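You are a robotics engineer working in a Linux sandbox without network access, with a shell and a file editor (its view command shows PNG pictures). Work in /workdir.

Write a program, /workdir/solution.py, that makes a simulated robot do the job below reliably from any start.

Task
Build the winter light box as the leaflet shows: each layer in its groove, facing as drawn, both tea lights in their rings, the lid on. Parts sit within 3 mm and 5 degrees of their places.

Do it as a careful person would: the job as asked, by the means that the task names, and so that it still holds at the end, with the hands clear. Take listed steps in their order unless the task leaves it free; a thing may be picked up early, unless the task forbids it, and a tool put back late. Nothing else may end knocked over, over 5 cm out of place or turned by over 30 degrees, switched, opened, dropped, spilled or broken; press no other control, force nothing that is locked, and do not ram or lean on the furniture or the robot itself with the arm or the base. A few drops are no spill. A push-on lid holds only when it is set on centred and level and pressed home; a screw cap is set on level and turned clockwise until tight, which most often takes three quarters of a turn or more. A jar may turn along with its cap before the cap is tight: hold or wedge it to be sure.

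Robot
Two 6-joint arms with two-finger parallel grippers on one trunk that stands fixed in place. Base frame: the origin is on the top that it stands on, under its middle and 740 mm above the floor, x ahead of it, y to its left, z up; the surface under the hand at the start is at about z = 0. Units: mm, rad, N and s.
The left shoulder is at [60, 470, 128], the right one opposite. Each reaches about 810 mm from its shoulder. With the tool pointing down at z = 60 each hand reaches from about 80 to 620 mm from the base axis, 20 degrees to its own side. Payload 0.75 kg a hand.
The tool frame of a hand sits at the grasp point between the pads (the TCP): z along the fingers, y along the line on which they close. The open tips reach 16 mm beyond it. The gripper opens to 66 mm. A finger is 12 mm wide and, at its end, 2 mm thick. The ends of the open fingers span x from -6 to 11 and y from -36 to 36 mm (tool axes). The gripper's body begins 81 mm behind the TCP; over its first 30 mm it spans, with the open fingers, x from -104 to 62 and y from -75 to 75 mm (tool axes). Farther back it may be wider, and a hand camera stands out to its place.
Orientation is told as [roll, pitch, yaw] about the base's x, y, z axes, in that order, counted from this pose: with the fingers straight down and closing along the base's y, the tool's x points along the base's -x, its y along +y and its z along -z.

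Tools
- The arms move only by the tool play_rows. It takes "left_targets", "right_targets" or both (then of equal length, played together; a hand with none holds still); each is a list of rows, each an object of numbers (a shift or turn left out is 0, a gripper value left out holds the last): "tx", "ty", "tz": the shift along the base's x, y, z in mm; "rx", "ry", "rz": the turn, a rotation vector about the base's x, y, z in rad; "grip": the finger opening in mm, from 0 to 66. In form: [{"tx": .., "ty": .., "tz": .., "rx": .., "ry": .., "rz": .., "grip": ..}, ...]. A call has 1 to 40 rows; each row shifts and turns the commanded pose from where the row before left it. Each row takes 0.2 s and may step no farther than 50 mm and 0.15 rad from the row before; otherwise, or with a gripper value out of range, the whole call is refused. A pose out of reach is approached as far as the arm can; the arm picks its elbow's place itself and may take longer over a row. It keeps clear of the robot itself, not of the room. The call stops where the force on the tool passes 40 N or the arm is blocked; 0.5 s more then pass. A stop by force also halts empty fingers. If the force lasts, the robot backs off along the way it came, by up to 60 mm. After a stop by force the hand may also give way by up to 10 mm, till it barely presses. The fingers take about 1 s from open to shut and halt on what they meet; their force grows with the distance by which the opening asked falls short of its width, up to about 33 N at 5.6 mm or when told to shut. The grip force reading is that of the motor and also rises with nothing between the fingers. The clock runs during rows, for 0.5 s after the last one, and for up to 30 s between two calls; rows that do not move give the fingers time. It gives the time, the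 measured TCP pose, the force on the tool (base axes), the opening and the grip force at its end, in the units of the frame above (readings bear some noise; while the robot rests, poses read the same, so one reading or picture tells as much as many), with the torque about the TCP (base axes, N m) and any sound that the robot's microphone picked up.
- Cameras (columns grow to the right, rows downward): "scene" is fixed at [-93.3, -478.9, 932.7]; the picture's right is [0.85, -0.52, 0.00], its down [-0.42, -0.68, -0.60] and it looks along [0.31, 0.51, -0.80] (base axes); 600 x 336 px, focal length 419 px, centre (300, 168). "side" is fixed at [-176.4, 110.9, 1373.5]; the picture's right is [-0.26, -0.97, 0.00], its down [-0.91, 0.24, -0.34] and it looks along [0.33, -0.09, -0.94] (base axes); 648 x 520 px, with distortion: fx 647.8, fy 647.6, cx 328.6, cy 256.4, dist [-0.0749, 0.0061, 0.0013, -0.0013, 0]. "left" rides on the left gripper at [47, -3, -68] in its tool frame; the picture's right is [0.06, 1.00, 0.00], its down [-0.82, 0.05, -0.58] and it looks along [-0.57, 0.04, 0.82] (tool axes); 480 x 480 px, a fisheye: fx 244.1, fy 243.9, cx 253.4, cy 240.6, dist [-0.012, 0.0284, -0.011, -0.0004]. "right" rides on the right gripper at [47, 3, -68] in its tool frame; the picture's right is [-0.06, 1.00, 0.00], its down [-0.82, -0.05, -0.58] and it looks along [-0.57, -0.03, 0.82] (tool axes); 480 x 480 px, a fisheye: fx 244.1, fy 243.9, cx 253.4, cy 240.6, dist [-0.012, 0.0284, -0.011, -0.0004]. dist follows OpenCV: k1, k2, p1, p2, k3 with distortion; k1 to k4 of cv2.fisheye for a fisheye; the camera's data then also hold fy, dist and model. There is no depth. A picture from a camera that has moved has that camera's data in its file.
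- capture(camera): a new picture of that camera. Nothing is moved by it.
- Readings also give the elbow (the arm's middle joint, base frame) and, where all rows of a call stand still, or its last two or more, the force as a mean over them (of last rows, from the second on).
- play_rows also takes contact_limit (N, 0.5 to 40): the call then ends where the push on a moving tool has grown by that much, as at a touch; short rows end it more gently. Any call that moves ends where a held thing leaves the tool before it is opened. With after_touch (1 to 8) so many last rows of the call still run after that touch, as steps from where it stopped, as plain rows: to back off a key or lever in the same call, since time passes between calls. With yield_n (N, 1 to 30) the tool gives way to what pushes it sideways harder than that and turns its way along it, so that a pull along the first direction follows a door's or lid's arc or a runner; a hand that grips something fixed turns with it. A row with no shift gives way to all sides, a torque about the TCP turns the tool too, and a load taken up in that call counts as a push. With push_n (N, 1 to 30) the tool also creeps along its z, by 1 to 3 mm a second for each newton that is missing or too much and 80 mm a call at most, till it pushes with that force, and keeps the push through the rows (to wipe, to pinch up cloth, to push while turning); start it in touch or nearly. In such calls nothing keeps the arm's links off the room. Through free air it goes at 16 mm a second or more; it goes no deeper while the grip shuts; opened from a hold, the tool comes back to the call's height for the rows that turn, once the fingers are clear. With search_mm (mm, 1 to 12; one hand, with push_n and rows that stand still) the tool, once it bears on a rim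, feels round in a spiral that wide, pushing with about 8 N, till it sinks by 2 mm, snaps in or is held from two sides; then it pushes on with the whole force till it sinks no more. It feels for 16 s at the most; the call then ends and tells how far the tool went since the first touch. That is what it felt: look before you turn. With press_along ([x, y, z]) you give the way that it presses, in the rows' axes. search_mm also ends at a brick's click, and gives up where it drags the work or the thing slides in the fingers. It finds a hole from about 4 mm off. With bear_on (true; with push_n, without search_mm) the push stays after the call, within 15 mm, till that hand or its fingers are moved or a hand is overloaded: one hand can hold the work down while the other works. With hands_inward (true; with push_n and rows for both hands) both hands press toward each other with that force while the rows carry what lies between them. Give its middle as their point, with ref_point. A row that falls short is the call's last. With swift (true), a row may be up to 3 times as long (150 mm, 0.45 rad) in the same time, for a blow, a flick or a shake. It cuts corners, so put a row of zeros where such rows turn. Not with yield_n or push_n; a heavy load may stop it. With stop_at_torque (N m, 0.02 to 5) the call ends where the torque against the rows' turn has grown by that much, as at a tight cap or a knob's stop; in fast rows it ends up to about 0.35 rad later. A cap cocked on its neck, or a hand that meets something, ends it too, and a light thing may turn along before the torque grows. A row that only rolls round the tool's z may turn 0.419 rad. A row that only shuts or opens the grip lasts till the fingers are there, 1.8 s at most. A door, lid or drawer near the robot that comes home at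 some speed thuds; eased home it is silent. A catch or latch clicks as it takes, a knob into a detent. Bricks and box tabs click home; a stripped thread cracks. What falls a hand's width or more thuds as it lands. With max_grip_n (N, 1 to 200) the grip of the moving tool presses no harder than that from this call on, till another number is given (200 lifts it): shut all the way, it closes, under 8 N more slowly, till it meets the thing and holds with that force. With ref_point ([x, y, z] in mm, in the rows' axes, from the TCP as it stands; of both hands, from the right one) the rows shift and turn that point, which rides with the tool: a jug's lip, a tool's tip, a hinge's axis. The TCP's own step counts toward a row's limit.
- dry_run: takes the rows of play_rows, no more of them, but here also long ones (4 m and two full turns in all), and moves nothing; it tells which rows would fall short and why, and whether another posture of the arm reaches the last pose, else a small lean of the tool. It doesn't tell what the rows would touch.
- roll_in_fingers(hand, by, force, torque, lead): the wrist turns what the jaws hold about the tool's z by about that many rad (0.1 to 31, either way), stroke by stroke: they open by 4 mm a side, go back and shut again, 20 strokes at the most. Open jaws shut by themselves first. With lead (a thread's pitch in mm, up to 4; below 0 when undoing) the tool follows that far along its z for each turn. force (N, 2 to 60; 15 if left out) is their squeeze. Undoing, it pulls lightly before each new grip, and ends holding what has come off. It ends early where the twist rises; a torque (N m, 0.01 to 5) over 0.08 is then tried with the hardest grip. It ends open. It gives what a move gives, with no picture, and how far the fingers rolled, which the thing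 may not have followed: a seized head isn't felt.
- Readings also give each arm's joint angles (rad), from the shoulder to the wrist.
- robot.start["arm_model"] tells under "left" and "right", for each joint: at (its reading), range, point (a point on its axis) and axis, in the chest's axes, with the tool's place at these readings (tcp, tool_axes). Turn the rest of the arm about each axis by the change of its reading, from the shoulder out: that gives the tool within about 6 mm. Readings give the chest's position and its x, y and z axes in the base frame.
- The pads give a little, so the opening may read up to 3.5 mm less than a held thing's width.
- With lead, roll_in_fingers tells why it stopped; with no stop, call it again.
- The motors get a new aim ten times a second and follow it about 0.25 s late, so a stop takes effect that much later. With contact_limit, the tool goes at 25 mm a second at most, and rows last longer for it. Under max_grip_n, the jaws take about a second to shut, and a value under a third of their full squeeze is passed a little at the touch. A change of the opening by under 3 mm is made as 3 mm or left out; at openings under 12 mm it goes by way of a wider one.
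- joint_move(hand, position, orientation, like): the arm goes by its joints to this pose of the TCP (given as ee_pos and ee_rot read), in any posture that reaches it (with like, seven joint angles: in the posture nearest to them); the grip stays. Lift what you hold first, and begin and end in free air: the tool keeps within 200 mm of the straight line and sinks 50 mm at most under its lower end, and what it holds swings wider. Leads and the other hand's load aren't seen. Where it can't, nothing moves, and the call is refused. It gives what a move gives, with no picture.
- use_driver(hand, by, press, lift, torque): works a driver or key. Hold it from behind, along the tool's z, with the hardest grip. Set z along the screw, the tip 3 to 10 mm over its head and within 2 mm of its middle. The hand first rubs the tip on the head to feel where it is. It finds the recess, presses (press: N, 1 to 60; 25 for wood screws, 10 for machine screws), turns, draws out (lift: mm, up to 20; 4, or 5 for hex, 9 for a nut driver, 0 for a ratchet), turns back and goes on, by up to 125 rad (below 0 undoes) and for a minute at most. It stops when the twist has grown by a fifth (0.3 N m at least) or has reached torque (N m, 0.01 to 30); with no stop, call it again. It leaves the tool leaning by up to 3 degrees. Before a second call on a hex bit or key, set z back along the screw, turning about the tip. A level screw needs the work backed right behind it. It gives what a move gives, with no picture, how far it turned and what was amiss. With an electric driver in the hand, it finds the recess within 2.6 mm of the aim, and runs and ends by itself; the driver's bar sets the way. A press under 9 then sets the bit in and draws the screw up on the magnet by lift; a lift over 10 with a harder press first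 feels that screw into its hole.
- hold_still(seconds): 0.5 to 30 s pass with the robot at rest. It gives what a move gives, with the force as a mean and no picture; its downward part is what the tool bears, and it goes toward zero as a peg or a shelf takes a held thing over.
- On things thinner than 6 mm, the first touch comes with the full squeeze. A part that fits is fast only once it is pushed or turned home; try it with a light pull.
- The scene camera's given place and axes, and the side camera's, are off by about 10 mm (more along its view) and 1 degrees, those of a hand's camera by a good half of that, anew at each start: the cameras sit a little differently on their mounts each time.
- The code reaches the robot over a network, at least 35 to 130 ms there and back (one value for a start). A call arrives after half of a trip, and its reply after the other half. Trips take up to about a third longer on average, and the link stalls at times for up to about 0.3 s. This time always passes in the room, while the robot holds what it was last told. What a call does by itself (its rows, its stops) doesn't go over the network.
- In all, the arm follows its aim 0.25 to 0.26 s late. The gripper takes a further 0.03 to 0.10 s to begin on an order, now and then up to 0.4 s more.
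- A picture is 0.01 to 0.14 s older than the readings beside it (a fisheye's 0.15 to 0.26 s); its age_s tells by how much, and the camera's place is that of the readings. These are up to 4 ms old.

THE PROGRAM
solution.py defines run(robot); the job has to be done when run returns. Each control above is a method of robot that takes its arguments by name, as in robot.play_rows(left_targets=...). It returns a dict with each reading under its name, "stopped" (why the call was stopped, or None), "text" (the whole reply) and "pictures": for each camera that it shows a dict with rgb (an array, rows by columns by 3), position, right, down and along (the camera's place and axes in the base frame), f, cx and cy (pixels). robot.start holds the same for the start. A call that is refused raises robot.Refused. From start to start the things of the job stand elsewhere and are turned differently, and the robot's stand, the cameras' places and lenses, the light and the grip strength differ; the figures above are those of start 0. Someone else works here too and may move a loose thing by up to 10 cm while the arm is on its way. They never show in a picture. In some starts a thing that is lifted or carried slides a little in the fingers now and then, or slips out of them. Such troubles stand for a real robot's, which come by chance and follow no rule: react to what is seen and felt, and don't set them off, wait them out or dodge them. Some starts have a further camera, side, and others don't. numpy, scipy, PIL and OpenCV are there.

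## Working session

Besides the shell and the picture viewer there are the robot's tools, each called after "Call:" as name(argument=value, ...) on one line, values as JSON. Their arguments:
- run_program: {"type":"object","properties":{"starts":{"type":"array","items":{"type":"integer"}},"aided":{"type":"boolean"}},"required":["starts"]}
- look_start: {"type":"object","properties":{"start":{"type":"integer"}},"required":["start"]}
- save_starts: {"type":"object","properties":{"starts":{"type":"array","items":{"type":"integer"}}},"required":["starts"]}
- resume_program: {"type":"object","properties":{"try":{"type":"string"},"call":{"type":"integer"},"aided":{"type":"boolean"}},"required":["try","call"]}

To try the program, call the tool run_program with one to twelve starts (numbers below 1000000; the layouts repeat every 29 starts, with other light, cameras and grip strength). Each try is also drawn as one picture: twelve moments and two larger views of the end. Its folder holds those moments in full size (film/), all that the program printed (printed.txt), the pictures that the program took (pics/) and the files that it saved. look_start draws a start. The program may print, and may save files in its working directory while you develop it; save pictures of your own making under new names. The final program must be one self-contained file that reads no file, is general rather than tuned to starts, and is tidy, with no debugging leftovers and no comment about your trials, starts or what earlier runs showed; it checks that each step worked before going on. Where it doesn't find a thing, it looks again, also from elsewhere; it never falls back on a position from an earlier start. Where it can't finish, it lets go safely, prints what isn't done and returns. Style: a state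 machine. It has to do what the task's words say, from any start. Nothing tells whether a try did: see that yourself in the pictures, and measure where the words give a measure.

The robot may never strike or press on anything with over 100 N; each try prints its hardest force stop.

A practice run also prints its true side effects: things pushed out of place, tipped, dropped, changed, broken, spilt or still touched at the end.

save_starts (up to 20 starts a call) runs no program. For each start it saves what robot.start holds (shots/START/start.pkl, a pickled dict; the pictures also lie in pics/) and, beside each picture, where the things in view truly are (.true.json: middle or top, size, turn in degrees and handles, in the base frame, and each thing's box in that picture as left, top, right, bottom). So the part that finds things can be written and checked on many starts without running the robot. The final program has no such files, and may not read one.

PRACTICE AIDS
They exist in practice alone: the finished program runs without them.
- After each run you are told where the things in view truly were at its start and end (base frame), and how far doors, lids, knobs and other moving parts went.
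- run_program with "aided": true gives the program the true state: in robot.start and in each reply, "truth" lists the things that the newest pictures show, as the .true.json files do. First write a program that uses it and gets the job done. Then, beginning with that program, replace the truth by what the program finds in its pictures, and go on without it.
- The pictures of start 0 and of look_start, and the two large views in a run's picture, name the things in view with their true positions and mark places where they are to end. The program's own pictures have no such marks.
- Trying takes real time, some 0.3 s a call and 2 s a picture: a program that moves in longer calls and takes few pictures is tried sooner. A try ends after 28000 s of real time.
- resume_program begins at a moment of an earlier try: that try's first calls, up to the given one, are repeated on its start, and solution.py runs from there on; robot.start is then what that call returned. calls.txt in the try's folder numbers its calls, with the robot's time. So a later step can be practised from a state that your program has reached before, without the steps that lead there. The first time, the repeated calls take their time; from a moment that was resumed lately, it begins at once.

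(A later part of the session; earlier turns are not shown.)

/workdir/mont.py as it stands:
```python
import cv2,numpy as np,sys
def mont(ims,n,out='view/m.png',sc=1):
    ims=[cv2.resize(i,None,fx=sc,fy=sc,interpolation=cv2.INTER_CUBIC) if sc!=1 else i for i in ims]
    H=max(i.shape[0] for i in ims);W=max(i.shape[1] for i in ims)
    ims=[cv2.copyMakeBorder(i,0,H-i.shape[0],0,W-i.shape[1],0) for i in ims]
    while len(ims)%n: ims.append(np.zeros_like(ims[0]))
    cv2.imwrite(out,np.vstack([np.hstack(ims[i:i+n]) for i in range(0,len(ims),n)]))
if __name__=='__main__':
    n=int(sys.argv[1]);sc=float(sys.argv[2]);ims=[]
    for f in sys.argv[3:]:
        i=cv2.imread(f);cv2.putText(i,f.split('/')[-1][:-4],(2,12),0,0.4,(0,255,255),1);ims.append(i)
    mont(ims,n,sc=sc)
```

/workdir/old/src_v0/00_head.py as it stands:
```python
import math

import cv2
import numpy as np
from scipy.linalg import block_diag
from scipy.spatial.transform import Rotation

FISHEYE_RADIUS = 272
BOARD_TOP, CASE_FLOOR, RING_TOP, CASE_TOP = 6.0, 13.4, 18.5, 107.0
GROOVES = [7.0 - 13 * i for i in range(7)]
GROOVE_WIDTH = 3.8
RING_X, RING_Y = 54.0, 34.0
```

```bash
cd /workdir; sed -i 's|d=glob.glob(f./workdir/runs/{int(run):03d}_\*.)\[0\]|r,_,s=str(run).partition("/");d=glob.glob(f"/workdir/runs/{int(r):03d}_start"+(s or "*"))[0]|' replay.py; grep -n "" runs/009_start0/printed.txt | sed -n '/approach purple/,$p' | cut -c1-230 | sed 's/^[0-9]*://' | grep -v "^==" | head -130 | cut -c1-215
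```

```text
   look#165 | r d 1.0,0.15 kit 0.88/137 case 0.81/100 part 0.61/150 | case -0.4 -0.6 0.2 dpart [-1.7  2.3  0.3 -1.5 -1.5 -1.3] 0.3s
   look#167 | r d 0.5,0.06 kit 0.80/115 case 0.83/42 part 0.47/150 | case -0.5 -0.9 0.5 dpart [-0.3  0.1 -0.1 -0.5 -0.1 -0.1] 0.3s
   plan right cost 12.6 seat [-6.   0.  59.4] tool z [-0.01  0.59 -0.81] x [ 0.01 -0.81 -0.59]
   look#171 | r d 1.4,0.12 kit 0.83/123 case 0.86/272 part 0.71/123 | case -0.2 -1.0 0.2 dpart [-1.6 -0.6  0.2  4.2 -0.2 -0.4] 0.4s
   look#178 | r d 1.7,0.38 kit 0.95/109 case 0.86/329 part 0.88/130 | l d 1.4,0.21 kit 1.00/39 case 1.00/304 part 0.90/148 | case -0.7 -0.6 0.1 dpart [ 1.2 -1.5 -1.6 -2.   0.8  1.2] 0.6s
   look#181 | r d 2.1,0.25 kit 0.96/117 case 0.87/312 part 0.92/133 | l d 0.8,0.07 kit 1.00/39 case 0.99/307 part 0.93/150 | case -0.9 -0.4 0.2 dpart [ 0.1  0.  -0.  -0.   0.  -0.1] 0.6s
      stage z 112.9 miss [0.39 1.64 1.63] [0.98 1.64 1.27] [0.5  1.45 1.45] OK
   look#184 | r d 0.6,0.06 kit 0.94/106 case 0.86/336 part 0.89/129 | l d 0.4,0.07 kit 1.00/39 case 0.99/292 part 0.90/146 | case -0.8 -0.5 0.2 dpart [-0.  -0.1 -0.  -0.  -0.   0. ] 0.6s
      stage z 100.9 miss [-0.26  0.12  1.19] [-0.68  0.12  1.04] [-0.31  0.05  1.11] OK
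   look#187 | r d 0.4,0.13 kit 0.93/107 case 0.88/351 part 0.90/128 | l d 0.2,0.09 kit 1.00/41 case 0.99/286 part 0.89/141 | case -0.8 -0.5 0.1 dpart [-0.  -0.1 -0.3 -0.1  0.1 -0. ] 0.6s
      stage z 92.4 miss [ 0.08  0.13 -0.95] [-0.35  0.13 -0.71] [-0.1   0.25 -0.83] OK
   look#190 | r d 0.5,0.09 kit 0.95/104 case 0.91/346 part 0.92/120 | l d 0.4,0.06 kit 1.00/41 case 1.00/284 part 0.86/136 | case -0.9 -0.6 0.1 dpart [-0.   0.   0.1  0.  -0.   0. ] 0.6s
      stage z 82.9 miss [0.68 0.22 0.53] [0.45 0.22 0.28] [0.37 0.08 0.4 ] OK
   look#193 | r d 0.4,0.08 kit 0.94/100 case 0.90/357 part 0.90/106 | l d 0.3,0.08 kit 1.00/40 case 0.99/283 part 0.90/117 | case -0.8 -1.1 0.1 dpart [ 0.3 -0.4 -0.5 -0.5  0.  -0.4] 0.6s
      stage z 63.6 miss [ 0.27 -0.2  -1.96] [ 0.32 -0.2  -1.33] [ 0.31  0.12 -1.65] OK
   look#196 | r d 0.5,0.08 kit 0.91/70 case 0.85/317 part 0.73/73 | l d 0.3,0.05 kit 1.00/40 case 1.00/276 part 0.80/93 | case -1.4 0.3 0.3 dpart [-1.6  1.2  0.9  0.2 -1.8 -0.2] 0.6s
      stage z 33.6 miss [0.81 1.02 1.24] [-0.53  1.02  0.7 ] [-1.82  0.75  0.94] 
   look#199 | r d 0.2,0.05 kit 0.93/73 case 0.86/319 part 0.65/71 | l d 0.2,0.04 kit 0.98/48 case 0.99/275 part 0.86/93 | case -1.5 0.0 0.5 dpart [ 0.3  0.5  0.2  0.2 -0.4 -0.2] 0.6s
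      stage z 33.6 miss [-0.4   0.58 -0.53] [-1.05  0.58 -0.31] [-1.22  0.7  -0.42] OK
   look#202 | r d 0.4,0.17 kit 0.86/50 case 0.83/253 part 0.69/35 | l d 0.5,0.07 kit 0.92/66 case 0.95/285 part 0.79/75 | case -0.7 -0.3 1.0 dpart [ 0.3  0.7 -0.7  0.1 -1.2  0.9] 0.5s
      stage z 7.6 miss [-0.73  2.59  3.09] [0.18 2.6  1.56] [-1.73  1.79  2.3 ] 
   look#205 | r d 0.1,0.06 kit 0.82/44 case 0.83/235 part 0.52/21 | l d 0.4,0.06 kit 0.88/66 case 0.94/295 part 0.83/63 | case -0.3 -0.8 1.3 dpart [ 1.7 -1.   0.5  0.6  1.3  0.3] 0.5s
      stage z 1.1 miss [-2.06  1.2   2.14] [-0.66  1.22  0.25] [-0.13  0.24  1.17] 
   look#208 | r d 0.4,0.07 kit 0.90/40 case 0.84/230 part 0.60/22 | l d 0.2,0.01 kit 0.85/66 case 0.95/300 part 0.84/64 | case 0.2 -1.1 1.5 dpart [-0.4 -0.3 -0.3 -0.2  1.1 -0.2] 0.5s
      stage z 1.1 miss [-0.72  0.06 -0.18] [-0.67  0.06  0.1 ] [ 0.45  0.21 -0.05] OK
   look#214 | r d 0.8,0.21 kit 0.92/85 case 0.84/348 part 0.96/92 | l d 0.4,0.09 kit 0.97/66 case 0.96/296 part 0.98/59 | case 1.2 -0.7 1.7 dpart [-0.4  0.5  0.9 -0.3  0.3 -0.1] 0.6s
purple layer sits: True [-0.43  0.52  0.91 -0.31  0.28 -0.14]
   look#219 | l d 1.0,0.14 kit 0.97/229 case 0.87/132 part 0.91/168 | case 1.1 -1.4 1.3 dpart [-0.   0.8  0.6  0.2  0.   0.1] 0.3s
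   look#221 | l d 1.0,0.13 kit 0.92/218 case 0.91/99 part 0.87/165 | case 1.0 -1.7 1.4 dpart [-0.   0.6  0.1  0.  -0.1  0. ] 0.3s
   plan left cost 15.0 seat [-19.    0.   59.4] tool z [ 0.01 -0.59 -0.81] x [-0.02  0.81 -0.59]
   look#228 | l d 1.2,0.10 kit 0.96/187 case 0.86/211 part 0.81/135 | case 1.2 -1.3 1.7 dpart [ 0.7  1.9 -0.7  0.9 -0.3  0. ] 0.3s
   look#234 | l d 1.9,0.16 kit 0.98/106 case 0.91/337 part 0.78/136 | r d 3.5,0.33 kit 0.96/142 case 0.85/260 part 0.94/144 | case 1.5 -0.7 1.8 dpart [ 0.3 -1.5 -4.3  1.8  0.2  0.1] 0.6s
   look#237 | l d 1.5,0.11 kit 0.98/105 case 0.92/333 part 0.78/135 | r d 0.5,0.11 kit 0.95/146 case 0.87/269 part 0.90/140 | case 1.5 -0.7 1.7 dpart [-0.   0.   0.2  0.1 -0.1 -0. ] 0.6s
      stage z 112.9 miss [-1.54 -0.86 -0.09] [-2.03 -0.86 -0.75] [-1.47 -1.21 -0.42] OK
   look#240 | l d 1.0,0.21 kit 1.00/103 case 0.92/344 part 0.76/139 | r d 0.3,0.09 kit 0.95/148 case 0.85/247 part 0.95/147 | case 1.6 -0.7 1.8 dpart [ 0.1 -0.2 -0.8 -0.2  0.1  0. ] 0.6s
      stage z 100.9 miss [ 0.01 -0.12  0.39] [ 0.01 -0.12  0.99] [0.12 0.19 0.69] OK
   look#243 | l d 0.5,0.15 kit 0.97/101 case 0.93/336 part 0.79/135 | r d 0.4,0.04 kit 0.97/148 case 0.84/236 part 0.89/142 | case 1.5 -0.6 1.7 dpart [-0.2  0.2  0.4  0.   0.1 -0.1] 0.6s
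      stage z 92.4 miss [ 0.56 -0.1   1.15] [ 1.61 -0.09  2.2 ] [1.08 0.46 1.67] 
   look#246 | l d 0.9,0.19 kit 0.95/101 case 0.92/343 part 0.74/136 | r d 0.2,0.05 kit 0.95/146 case 0.88/234 part 0.90/138 | case 1.6 -0.7 1.7 dpart [ 0.  -0.1  0.   0.4 -0.1 -0. ] 0.6s
      stage z 92.4 miss [ 0.42  0.72 -1.07] [ 0.64  0.73 -1.88] [ 0.54  0.31 -1.48] 
   look#249 | l d 0.4,0.10 kit 0.96/99 case 0.94/332 part 0.76/133 | r d 0.2,0.03 kit 0.95/146 case 0.84/231 part 0.88/136 | case 1.6 -0.5 1.7 dpart [ 0.   0.2  0.1 -0.  -0.1  0. ] 0.6s
      stage z 92.4 miss [ 0.53  0.89 -2.5 ] [ 0.87  0.89 -3.14] [ 0.61  0.56 -2.82] 
   look#252 | l d 0.8,0.13 kit 0.95/100 case 0.90/339 part 0.77/133 | r d 0.2,0.04 kit 0.96/145 case 0.83/235 part 0.94/141 | case 1.5 -0.3 1.7 dpart [ 0.2 -0.4  0.1 -0.3 -0.2  0. ] 0.6s
      stage z 92.4 miss [-0.35 -0.84 -0.46] [-1.46 -0.83 -0.19] [-1.02 -0.69 -0.33] 
   look#255 | l d 0.2,0.03 kit 0.98/103 case 0.90/340 part 0.77/134 | r d 0.2,0.02 kit 0.96/144 case 0.82/235 part 0.94/139 | case 1.5 -0.2 1.7 dpart [ 0.  -0.1  0.  -0.1  0.   0.1] 0.6s
      stage z 92.4 miss [-0.38 -1.5   1.18] [-1.3  -1.5   2.12] [-0.98 -1.    1.65] 
   look#258 | l d 0.2,0.06 kit 0.97/99 case 0.92/339 part 0.75/133 | r d 0.0,0.03 kit 0.94/144 case 0.87/227 part 0.88/129 | case 1.5 0.1 1.7 dpart [-0.4  0.4 -0.1  0.3  0.5 -0.1] 0.6s
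      stage z 82.9 miss [-0.01  0.21  1.8 ] [0.75 0.21 1.47] [0.82 0.04 1.63] OK
   look#261 | l d 0.3,0.04 kit 0.99/93 case 0.94/342 part 0.73/113 | r d 0.4,0.02 kit 0.95/145 case 0.84/225 part 0.85/84 | case 1.5 0.2 1.8 dpart [ 0.1 -0.2 -0.4  0.1 -0.   0.1] 0.6s
      stage z 63.6 miss [ 0.05 -0.37 -0.97] [ 0.11 -0.37 -1.47] [ 0.34 -0.63 -1.22] OK
   look#264 | l d 0.6,0.08 kit 1.00/78 case 0.90/286 part 0.73/67 | r d 0.1,0.02 kit 0.97/145 case 0.77/225 part 0.65/62 | case 1.1 -0.5 1.8 dpart [ 1.4  0.4  0.2  1.  -0.1 -1.5] 0.6s
      stage z 33.6 miss [3.   1.33 1.11] [-0.41  1.41 -1.47] [ 0.92  0.03 -0.19] 
   look#267 | l d 0.8,0.15 kit 1.00/78 case 0.89/279 part 0.80/60 | r d 0.2,0.02 kit 0.96/145 case 0.85/230 part 0.69/62 | case -0.3 -0.8 2.6 dpart [-0.1  0.2  0.  -0.2 -0.2 -0.3] 0.6s
      stage z 33.6 miss [ 2.79  0.8  -2.1 ] [-0.06  0.83 -1.93] [ 1.15  0.91 -2.02] 
   look#270 | l d 0.4,0.11 kit 0.97/59 case 0.90/221 part 0.52/24 | r d 0.2,0.03 kit 0.95/145 case 0.78/275 part 0.76/46 | case -2.2 -1.5 3.6 dpart [-0.  -0.2 -0.8  0.5  0.1  0.1] 0.5s
      stage z 7.6 miss [2.04 0.33 0.98] [-0.05  0.35  0.3 ] [ 1.37 -0.03  0.64] 
   look#273 | l d 0.6,0.13 kit 0.96/48 case 0.86/202 part 0.12/17 | r d 0.3,0.02 kit 0.95/146 case 0.76/286 part 0.81/42 | case -3.5 -2.1 4.5 dpart [ 1.1  0.   1.1  1.8  1.2 -2.3] 0.5s
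      stage z 1.1 miss [5.37 1.32 3.9 ] [-1.63  1.56  0.2 ] [ 3.07 -0.57  2.01] 
   look#276 | l d 1.0,0.13 kit 0.80/25 case 0.87/192 part 0.32/14 | r d 0.1,0.02 kit 0.95/144 case 0.78/278 part 0.80/41 | case -5.0 -0.4 7.4 dpart [ 1.1  0.9  0.7  1.6  1.2 -0.4] 0.5s
      stage z 1.1 miss [7.04 0.3  4.1 ] [0.29 0.51 1.36] [ 5.17 -1.11  2.69] 
   look#279 | l d 0.7,0.17 kit 0.44/12 case 0.94/179 part 0.28/11 | r d 0.2,0.02 kit 0.93/145 case 0.79/288 part 0.77/44 | case -9.7 -0.1 11.0 dpart [ 0.7  0.5 -0.7  1.1  0.7  1.5] 0.5s
      stage z 1.1 miss [ 7.58 -1.74  3.6 ] [ 2.97 -1.65  3.2 ] [ 6.17 -1.94  3.4 ] 
   look#285 | l d 0.6,0.12 kit 0.98/63 case 0.89/299 part 0.94/53 | r d 0.4,0.01 kit 0.94/143 case 0.83/288 part 0.97/36 | case -10.3 0.0 11.2 dpart [ 0.3 -0.1 -1.5 -0.1  0.   0.2] 0.6s
teal layer sits: True [ 0.28 -0.11 -1.54 -0.09  0.03  0.19]
   look#290 | r d 0.8,0.12 kit 0.87/178 case 0.73/70 part 0.65/127 | case -9.9 0.0 11.1 dpart [-1.2  0.5 -0.   0.1 -2.9 -1.1] 0.3s
   look#292 | r d 0.5,0.10 kit 0.92/153 case 0.54/63 part 0.49/172 | case -9.7 -0.3 10.8 dpart [-0.6  0.4 -0.1  0.4 -0.1 -1. ] 0.3s
   plan right cost 10.9 seat [-32.    0.   59.4] tool z [-0.06  0.34 -0.94] x [ 0.18 -0.92 -0.34]
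   look#296 | r d 5.0,0.35 kit 0.94/144 case 0.86/185 part 0.68/94 | case -10.5 -0.4 11.2 dpart [-0.9  1.8  0.4 -0.  -3.  -0.6] 0.3s
   look#302 | r d 4.7,0.38 kit 0.91/139 case 0.81/382 part 0.60/80 | l d 4.0,0.47 kit 0.99/114 case 0.94/249 part 0.80/153 | case -10.9 -0.1 11.2 dpart [ 0.2 -2.9  0.2 -0.2 -1.7  0.6] 0.6s
   look#305 | r d 0.9,0.14 kit 0.96/138 case 0.79/363 part 0.65/88 | l d 0.4,0.05 kit 0.98/114 case 0.94/248 part 0.80/148 | case -10.7 -0.1 11.1 dpart [-0.3 -0.  -0.4 -0.2  1.  -0. ] 0.7s
      stage z 112.9 miss [-1.36  0.44 -0.38] [-0.91  0.44  0.1 ] [-0.32  0.7  -0.14] OK
   look#308 | r d 1.4,0.08 kit 0.93/131 case 0.80/361 part 0.59/97 | l d 0.1,0.06 kit 0.99/114 case 0.92/233 part 0.81/151 | case -10.7 0.0 11.2 dpart [-0.6 -0.4 -0.4 -0.  -0.1  0.6] 0.7s
      stage z 100.9 miss [-0.78  0.39  1.81] [0.21 0.39 1.55] [-0.24  0.25  1.68] 
   look#311 | r d 1.1,0.11 kit 0.98/126 case 0.82/354 part 0.55/97 | l d 0.2,0.03 kit 0.97/115 case 0.94/223 part 0.78/155 | case -10.6 0.0 11.2 dpart [ 0.1 -0.2 -0.1  0.3  0.1 -0.1] 0.7s
      stage z 100.9 miss [-0.86  0.41 -1.13] [-0.34  0.41 -2.02] [-0.46 -0.06 -1.58] 
   look#314 | r d 0.9,0.16 kit 0.94/128 case 0.82/353 part 0.60/102 | l d 0.1,0.04 kit 0.97/114 case 0.91/225 part 0.83/153 | case -10.6 0.0 11.2 dpart [-0.3 -0.   0.  -0.1 -0.   0.3] 0.7s
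      stage z 100.9 miss [-1.07 -1.4  -1.88] [ 0.2  -1.4  -1.42] [-0.43 -1.16 -1.65] 
   look#317 | r d 1.1,0.12 kit 0.95/130 case 0.82/360 part 0.64/89 | l d 0.3,0.05 kit 0.98/114 case 0.91/229 part 0.75/155 | case -10.6 0.1 11.2 dpart [ 0.6  0.3  0.4 -0.2 -1.2  0.1] 0.7s
      stage z 100.9 miss [ 2.53 -0.08  0.83] [ 2.21 -0.07  1.6 ] [0.81 0.33 1.19] 
   look#320 | r d 0.9,0.08 kit 0.97/124 case 0.83/355 part 0.58/84 | l d 0.1,0.04 kit 0.99/114 case 0.93/231 part 0.79/149 | case -10.6 0.2 11.2 dpart [ 0.1 -0.1 -0.3  0.1  1.3 -0.7] 0.7s
      stage z 100.9 miss [ 0.1   0.07 -0.81] [-2.7   0.1  -1.32] [ 0.34 -0.22 -1.08] 
   look#323 | r d 0.7,0.05 kit 0.95/130 case 0.83/358 part 0.65/103 | l d 0.2,0.04 kit 0.97/114 case 0.93/227 part 0.78/153 | case -10.6 0.3 11.2 dpart [-0.9 -0.2 -0.2 -0.1 -0.2  0.9] 0.6s
      stage z 100.9 miss [-1.18 -0.6  -1.59] [ 0.32 -0.59 -1.13] [-0.69 -0.36 -1.36] 
   look#326 | r d 1.4,0.03 kit 0.94/119 case 0.83/343 part 0.49/68 | l d 0.2,0.03 kit 0.98/114 case 0.93/217 part 0.83/150 | case -10.6 0.2 11.2 dpart [-0.6 -0.1 -0.1 -0.4 -0.5 -0.2] 0.6s
      stage z 92.4 miss [ 0.28  0.61 -0.04] [0.99 0.62 0.45] [-0.49  0.86  0.19] OK
   look#329 | r d 0.3,0.10 kit 0.98/110 case 0.83/328 part 0.69/90 | l d 0.3,0.03 kit 0.99/113 case 0.92/213 part 0.79/140 | case -10.6 0.2 11.2 dpart [ 0.3 -0.1 -0.3  0.8  0.5  0.3] 0.6s
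      stage z 82.9 miss [-1.08  1.01  2.48] [0.1  1.03 0.46] [ 0.15 -0.03  1.46] OK
   look#332 | r d 1.2,0.24 kit 0.96/95 case 0.85/290 part 0.56/93 | l d 0.3,0.03 kit 0.98/113 case 0.93/208 part 0.62/93 | case -10.4 0.9 10.6 dpart [ 1.   0.3 -1.2 -0.8 -0.3 -0.4] 0.7s
      stage z 63.6 miss [-1.43 -0.12  3.78] [-0.07 -0.11  4.11] [-1.32  0.05  3.94] 
   look#335 | r d 0.5,0.07 kit 0.96/98 case 0.84/290 part 0.60/93 | l d 0.1,0.01 kit 0.98/113 case 0.94/203 part 0.64/91 | case -10.0 2.0 10.2 dpart [ 1.5 -0.  -0.3 -0.2 -1.2 -0.4] 0.7s
      stage z 63.6 miss [0.64 0.53 3.93] [1.19 0.53 3.42] [-0.46  0.25  3.66] 
   look#338 | r d 1.3,0.26 kit 0.86/64 case 0.82/233 part 0.44/79 | l d 1.3,0.13 kit 0.99/112 case 0.94/204 part 0.70/69 | case -7.2 6.0 8.8 dpart [-1.3 -1.4  1.  -1.4  2.1  1. ] 0.7s
      stage z 33.6 miss [-9.4  -3.09  2.4 ] [-4.48 -2.98  4.32] [-4.66 -1.94  3.31] 
   look#341 | r d 0.5,0.09 kit 0.82/60 case 0.79/232 part 0.81/53 | l d 0.5,0.07 kit 0.97/112 case 0.95/205 part 0.75/67 | case -6.2 6.6 8.3 dpart [ 2.2  0.4 -0.1  0.9 -2.1 -1.3] 0.6s
      stage z 33.6 miss [-0.31 -0.27 -0.06] [-0.22 -0.26 -1.93] [-2.39 -1.25 -1.03] 
   look#344 | r d 0.9,0.12 kit 0.79/34 case 0.73/183 part 0.50/40 | l d 0.3,0.04 kit 0.98/112 case 0.80/241 part 0.56/45 | case -3.1 7.6 6.9 dpart [ 3.9 -0.9  1.6  0.1  1.2 -1.1] 0.6s
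      stage z 7.6 miss [-0.98 -3.16 -4.8 ] [-1.02 -3.16 -3.83] [ 0.31 -2.65 -4.33] 
   look#347 | r d 0.8,0.09 kit 0.82/34 case 0.74/180 part 0.34/32 | l d 0.2,0.04 kit 0.98/112 case 0.78/253 part 1.00/41 | case -2.1 7.5 6.9 dpart [ 1.9  0.  -4.9  2.6  2.1 -2.2] 0.6s
      stage z 1.1 miss [ 3.31 -1.48 -5.13] [-2.01 -1.3  -9.31] [ 3.29 -3.69 -7.31] 
   look#350 | r d 0.4,0.11 kit 0.86/37 case 0.73/175 part 0.49/37 | l d 0.3,0.05 kit 0.98/111 case 0.79/255 part 0.80/44 | case -0.9 8.1 7.6 dpart [ 0.4 -0.  -0.8  0.8  0.4 -0.9] 0.6s
      stage z 1.1 miss [ 7.04 -4.15 -8.25] [ 1.01 -4.01 -8.69] [ 4.6  -4.34 -8.47] 
   look#353 | r d 0.7,0.18 kit 0.76/38 case 0.74/171 part 0.56/36 | l d 0.4,0.06 kit 0.99/110 case 0.79/248 part 0.83/36 | case -3.3 8.8 9.5 dpart [ 0.   0.3 -0.4  0.5  0.   0.1] 0.6s
      stage z 1.1 miss [ 7.09 -4.34 -8.48] [ 1.42 -4.22 -8.06] [ 4.67 -4.08 -8.27] 
   look#359 | r d 0.8,0.25 kit 0.93/80 case 0.83/324 part 0.95/115 | l d 0.7,0.05 kit 0.98/111 case 0.91/237 part 0.83/46 | case -4.0 9.5 9.9 dpart [-0.1 -0.8  0.1 -1.5  0.1 -0.2] 0.7s
green layer sits: True [-0.08 -0.82  0.09 -1.49  0.15 -0.18]
Traceback (most recent call last):
  File "solution.py", line 1334, in run
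    try: _run(rec)
         ~~~~^^^^^
  File "solution.py", line 1255, in run
    Builder(robot).run()
    ~~~~~~~~~~~~~~~~~~^^
  File "solution.py", line 1164, in run
    state = getattr(self, state.name.lower())()
  File "solution.py", line 1300, in g
    r = f(self)
  File "solution.py", line 1182, in approach
    self.plan = self.planner.plan(part, self.free_seats())
                ~~~~~~~~~~~~~~~~~^^^^^^^^^^^^^^^^^^^^^^^^^
  File "solution.py", line 1057, in plan
    raise Setback(f"no way to take the {part.name} to its place")
<run_path>.Setback: no way to take the brown layer to its place

cpu 66.457037522 calls 359
```

```bash
cd /workdir && ls && wc -l src/*.py && cat src/00_head.py src/10_geometry.py src/15_arm_model.py src/20_camera.py
```

```text
build.py
cams.pkl
dev.py
devtail.py
finger.pkl
kin.py
lim.py
mont.py
old
pics
pics.py
replay.py
runs
shots
solution.py
src
start0
summ2.py
view
views0.pkl
views0b.pkl
   29 src/00_head.py
   78 src/10_geometry.py
   54 src/15_arm_model.py
   91 src/20_camera.py
  223 src/30_fit.py
  115 src/40_shapes.py
  185 src/50_arm.py
  119 src/60_parts.py
   58 src/70_scene.py
  158 src/75_plan.py
  125 src/80_machine.py
 1235 total
"""Builds the winter light box: two tea lights, seven layers and the lid.

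The hand cameras do all the measuring. Wire models of the kit are fitted to their pictures,
which tells where the hands, the case and the held part are. One hand works while the other
watches from the side. A state machine (class Builder) takes each part through the same steps.

Lengths are in mm. The kit's frame and the case's frame have their origin on the table under
the middle of the case, with x toward the leaflet.
"""
import math
from enum import Enum, auto

import cv2
import numpy as np
from scipy.linalg import block_diag
from scipy.optimize import linear_sum_assignment
from scipy.spatial.transform import Rotation

BOARD_TOP, CASE_FLOOR, RING_TOP, CASE_TOP = 6.0, 13.4, 18.5, 107.0
STANDS = [(3, 200), (53, 200), (103, 200), (153, 200), (53, -200), (103, -200), (153, -200)]
GROOVES = [7.0 - 13 * i for i in range(7)]
GROOVE_WIDTH = 3.8
RINGS = [(54.0, 34.0), (54.0, -34.0)]
LAYER_ORDER = ["blue", "purple", "teal", "green", "brown", "white", "red"]
LID_SEAT = (-32.0, 0.0, 97.0)


class Setback(Exception):
    """A step did not work out."""
# ---------------------------------------------------------------------------
# Poses
# ---------------------------------------------------------------------------
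X, Y, Z = np.eye(3)
TOOL_DOWN = np.diag([-1.0, 1.0, -1.0])


def turn(vector):
    return cv2.Rodrigues(np.asarray(vector, float))[0]


def turn_vector(matrix):
    return Rotation.from_matrix(matrix).as_rotvec()


def pose(position=(0, 0, 0), axes=np.eye(3)):
    T = np.eye(4)
    T[:3, :3], T[:3, 3] = axes, position
    return T


def flat_pose(x, y, yaw, z=0.0):
    return pose((x, y, z), turn(Z * yaw))


def inverse(T):
    return pose(-T[:3, :3].T @ T[:3, 3], T[:3, :3].T)


def apply(T, points):
    return np.asarray(points, float) @ T[:3, :3].T + T[:3, 3]


def nudged(T, delta):
    """T shifted and turned in its own axes."""
    return T @ pose(delta[:3], turn(delta[3:]))


def offset(T0, T1):
    """The delta with nudged(T0, delta) == T1."""
    D = inverse(T0) @ T1
    return np.r_[D[:3, 3], turn_vector(D[:3, :3])]


def yaw_of(T):
    return math.atan2(T[1, 0], T[0, 0])


def tilt_of(T):
    return math.acos(min(1.0, T[2, 2]))


def wrap(angle, period=2 * math.pi):
    return (angle + period / 2) % period - period / 2


def spread(shift, degrees):
    """Covariance of a pose delta from its standard deviations in mm and degrees."""
    return np.diag(np.r_[np.broadcast_to(shift, 3), np.radians(np.broadcast_to(degrees, 3))] ** 2)


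def unit(v):
    return v / (np.linalg.norm(v, axis=-1, keepdims=True) + 1e-12)


def effort(T0, T1):
    """The size of a move in mm, with a turn counted as the way of a point 250 mm out."""
    delta = offset(T0, T1)
    return max(np.linalg.norm(delta[:3]), 250 * np.linalg.norm(delta[3:]))


def raised(T, height):
    return pose(Z * height) @ T


def tool_axes(yaw, tilt):
    """The tool facing `yaw` degrees from ahead, its fingers `tilt` degrees forward from straight down."""
    return turn(Z * math.radians(yaw)) @ turn(Y * math.radians(-tilt)) @ TOOL_DOWN
# ---------------------------------------------------------------------------
# The arms' geometry
# ---------------------------------------------------------------------------
JOINT_LOW = np.array([-3.054, -1.815, 0.035, -3.054, -1.833, -3.054])
JOINT_HIGH = np.array([3.054, 1.222, 3.107, 3.054, 2.199, 3.054])
JOINT_READINGS = [0, 1, 3, 4, 5, 6]
LINKS = np.array([[0, 0, 0], [0, 0, 0], [59.55, 0, 300], [0, 0, 200], [0, 0, 100], [0, 0, 100]])
TOOL_LENGTH, WRIST_LENGTH, FOREARM = 99.7, 199.7, 300.0
UPPER_ARM, ELBOW_CRANK = math.hypot(59.55, 300), math.atan2(59.55, 300)


class Posture:
    """An arm's joints, with the places of its axes and of its tool."""

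    def __init__(self, side, q):
        self.side, self.q = side, np.asarray(q, float)
        R, p = np.eye(3), shoulder(side)
        self.axes, self.joints = np.zeros((6, 3)), np.zeros((6, 3))
        for j, axis in enumerate((-side * Z, Y, Y, -side * Z, Y, -side * Z)):
            p = p + R @ LINKS[j]
            self.axes[j], self.joints[j] = R @ axis, p
            R = R @ turn(axis * self.q[j])
        self.tool = pose(p + TOOL_LENGTH * R[:, 2], R)

    def slopes(self):
        """How the tool moves with each joint, in the tool's axes."""
        R = self.tool[:3, :3]
        return np.vstack([R.T @ np.cross(self.axes, self.tool[:3, 3] - self.joints).T, R.T @ self.axes.T])

    def weight_torques(self):
        """The torques (N m) with which the arm's weight pulls at the joints."""
        places = np.vstack([(self.joints[1:5] + self.joints[2:6]) / 2, apply(self.tool, (-10, 0, -110))])
        weights = 0.00981 * np.array([0.8, 0.35, 0.35, 0.2, 0.7])
        return np.array([self.axes[j] @ np.cross(weights[max(j - 1, 0):] @ (places[max(j - 1, 0):] - self.joints[j]), -Z)
                         for j in range(6)])


def shoulder(side):
    return np.array([60.0, 470.0 * side, 128.0])


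def joints_for(side, T, margin=0.0):
    """The joint angles (elbow up) that put the tool at T, or None if they come too near a limit."""
    x, y, z = T[:3, 3] - WRIST_LENGTH * T[:3, 2] - shoulder(side)
    out = math.hypot(x, y)
    cosine = (out * out + z * z - UPPER_ARM ** 2 - FOREARM ** 2) / (2 * UPPER_ARM * FOREARM)
    if abs(cosine) > math.cos(4 * margin):
        return None
    swing, bend = math.atan2(y, x), math.acos(cosine)
    upper = math.atan2(out, z) - math.atan2(FOREARM * math.sin(bend), UPPER_ARM + FOREARM * math.cos(bend))
    W = (turn(Z * swing) @ turn(Y * (upper + bend))).T @ T[:3, :3]
    q = np.array([-side * swing, upper - ELBOW_CRANK, bend + ELBOW_CRANK, -side * math.atan2(W[1, 2], W[0, 2]),
                  math.acos(np.clip(W[2, 2], -1, 1)), -side * math.atan2(W[2, 1], -W[2, 0])])
    return q if np.all(q > JOINT_LOW + margin) and np.all(q < JOINT_HIGH - margin) else None
# ---------------------------------------------------------------------------
# Pictures
# ---------------------------------------------------------------------------
FISHEYE_RADIUS = 272


class Picture:
    """One camera picture with its lens model and the maps that fitting needs."""
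    BINS = 8

    def __init__(self, data):
        self.rgb = np.asarray(data["rgb"]).astype(np.float32)
        self.height, self.width = self.rgb.shape[:2]
        self.focal = np.array([data["f"], data.get("fy", data["f"])], float)
        self.centre = np.array([data["cx"], data["cy"]], float)
        self.dist = np.asarray(data.get("dist", np.zeros(5)), float)
        self.fisheye = data.get("model") == "fisheye"
        u, _, vt = np.linalg.svd(np.array([data["right"], data["down"], data["along"]], float).T)
        self.stated = pose(data["position"], u @ vt)
        self.smooth = cv2.GaussianBlur(self.rgb, (0, 0), 0.7)
        self.usable = np.zeros((self.height, self.width), np.uint8)
        self.usable[3:-3, 3:-3] = 1
        if self.fisheye:
            v, u = np.indices(self.usable.shape)
            self.usable[np.hypot(u - self.centre[0], v - self.centre[1]) > FISHEYE_RADIUS] = 0
        self._edge_maps = {}

    def project(self, q):
        """Pixels of points in the camera's axes."""
        k = self.dist
        if self.fisheye:
            r = np.hypot(q[..., 0], q[..., 1]) + 1e-9
            t = np.minimum(np.arctan2(r, q[..., 2]), 1.6)
            t2 = t * t
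            m = q[..., :2] * (t * (1 + t2 * (k[0] + t2 * (k[1] + t2 * (k[2] + t2 * k[3])))) / r)[..., None]
        else:
            m = np.clip(q[..., :2] / np.maximum(q[..., 2:], 1e-3), -1.5, 1.5)
            x, y = m[..., 0], m[..., 1]
            r2 = x * x + y * y
            g = 1 + r2 * (k[0] + r2 * (k[1] + r2 * k[4]))
            m = np.stack([x * g + 2 * k[2] * x * y + k[3] * (r2 + 2 * x * x),
                          y * g + k[2] * (r2 + 2 * y * y) + 2 * k[3] * x * y], -1)
        return m * self.focal + self.centre

    def project_slope(self, q):
        """Pixels, and how they change with the points."""
        uv = self.project(q)
        return uv, np.stack([(self.project(q + 0.01 * e) - uv) * 100 for e in (X, Y, Z)], -1)

    def rays(self, uv):
        """Unit directions of pixels in the camera's axes."""
        uv = np.asarray(uv, float).reshape(-1, 1, 2)
        K = np.array([[self.focal[0], 0, self.centre[0]], [0, self.focal[1], self.centre[1]], Z])
        m = (cv2.fisheye.undistortPoints if self.fisheye else cv2.undistortPoints)(uv, K, self.dist)
        return unit(np.c_[m.reshape(-1, 2), np.ones(len(m))])

    def lookup(self, image, uv):
        """Nearest pixels of a map; points outside the picture take its border."""
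        return image[np.clip(np.rint(uv[..., 1]), 0, self.height - 1).astype(int),
                     np.clip(np.rint(uv[..., 0]), 0, self.width - 1).astype(int)]

    def sees(self, uv):
        return self.lookup(self.usable, uv) > 0

    def profiles(self, uv, normal, reach):
        """Colour change along short lines across edges: steps, strength, signed change."""
        steps = np.arange(-reach - 0.5, reach + 0.6, 0.5)
        along = normal[:, ::-1] * [1, -1]
        line = uv[:, None] + normal[:, None] * steps[None, :, None]
        colour = sum(cv2.remap(self.smooth, (line + k * along[:, None]).astype(np.float32), None,
                               cv2.INTER_CUBIC, borderMode=cv2.BORDER_REPLICATE) for k in (-1.2, 0, 1.2)) / 3
        change = colour[:, 2:] - colour[:, :-2]
        strength = np.linalg.norm(change, axis=2) * self.sees(line[:, 1:-1])
        return steps[1:-1], strength, colour[:, 1:-1]

    def edge_maps(self, blur):
        """For each edge direction, how near each pixel is to an edge of that direction."""
        if "sharp" not in self._edge_maps:
            level = np.log(cv2.GaussianBlur(self.rgb, (0, 0), 1.0) + 25)
            gx, gy = (cv2.Sobel(level, cv2.CV_32F, i, 1 - i, scale=0.125) for i in (1, 0))
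            xx, yy, xy = (gx * gx).sum(2), (gy * gy).sum(2), (gx * gy).sum(2)
            size = np.sqrt(np.hypot(xx - yy, 2 * xy)) * self.usable
            size = size * size / (size * size + 0.05 ** 2)
            angle = np.arctan2(2 * xy, xx - yy)
            self._edge_maps["sharp"] = [size * np.maximum(np.cos(angle - 2 * np.pi * b / self.BINS), 0) ** 4
                                        for b in range(self.BINS)]
        if blur not in self._edge_maps:
            maps = np.stack([cv2.GaussianBlur(m.astype(np.float32), (0, 0), blur)
                             for m in self._edge_maps["sharp"]], -1)
            self._edge_maps[blur] = np.sqrt(maps)
        return self._edge_maps[blur]
```

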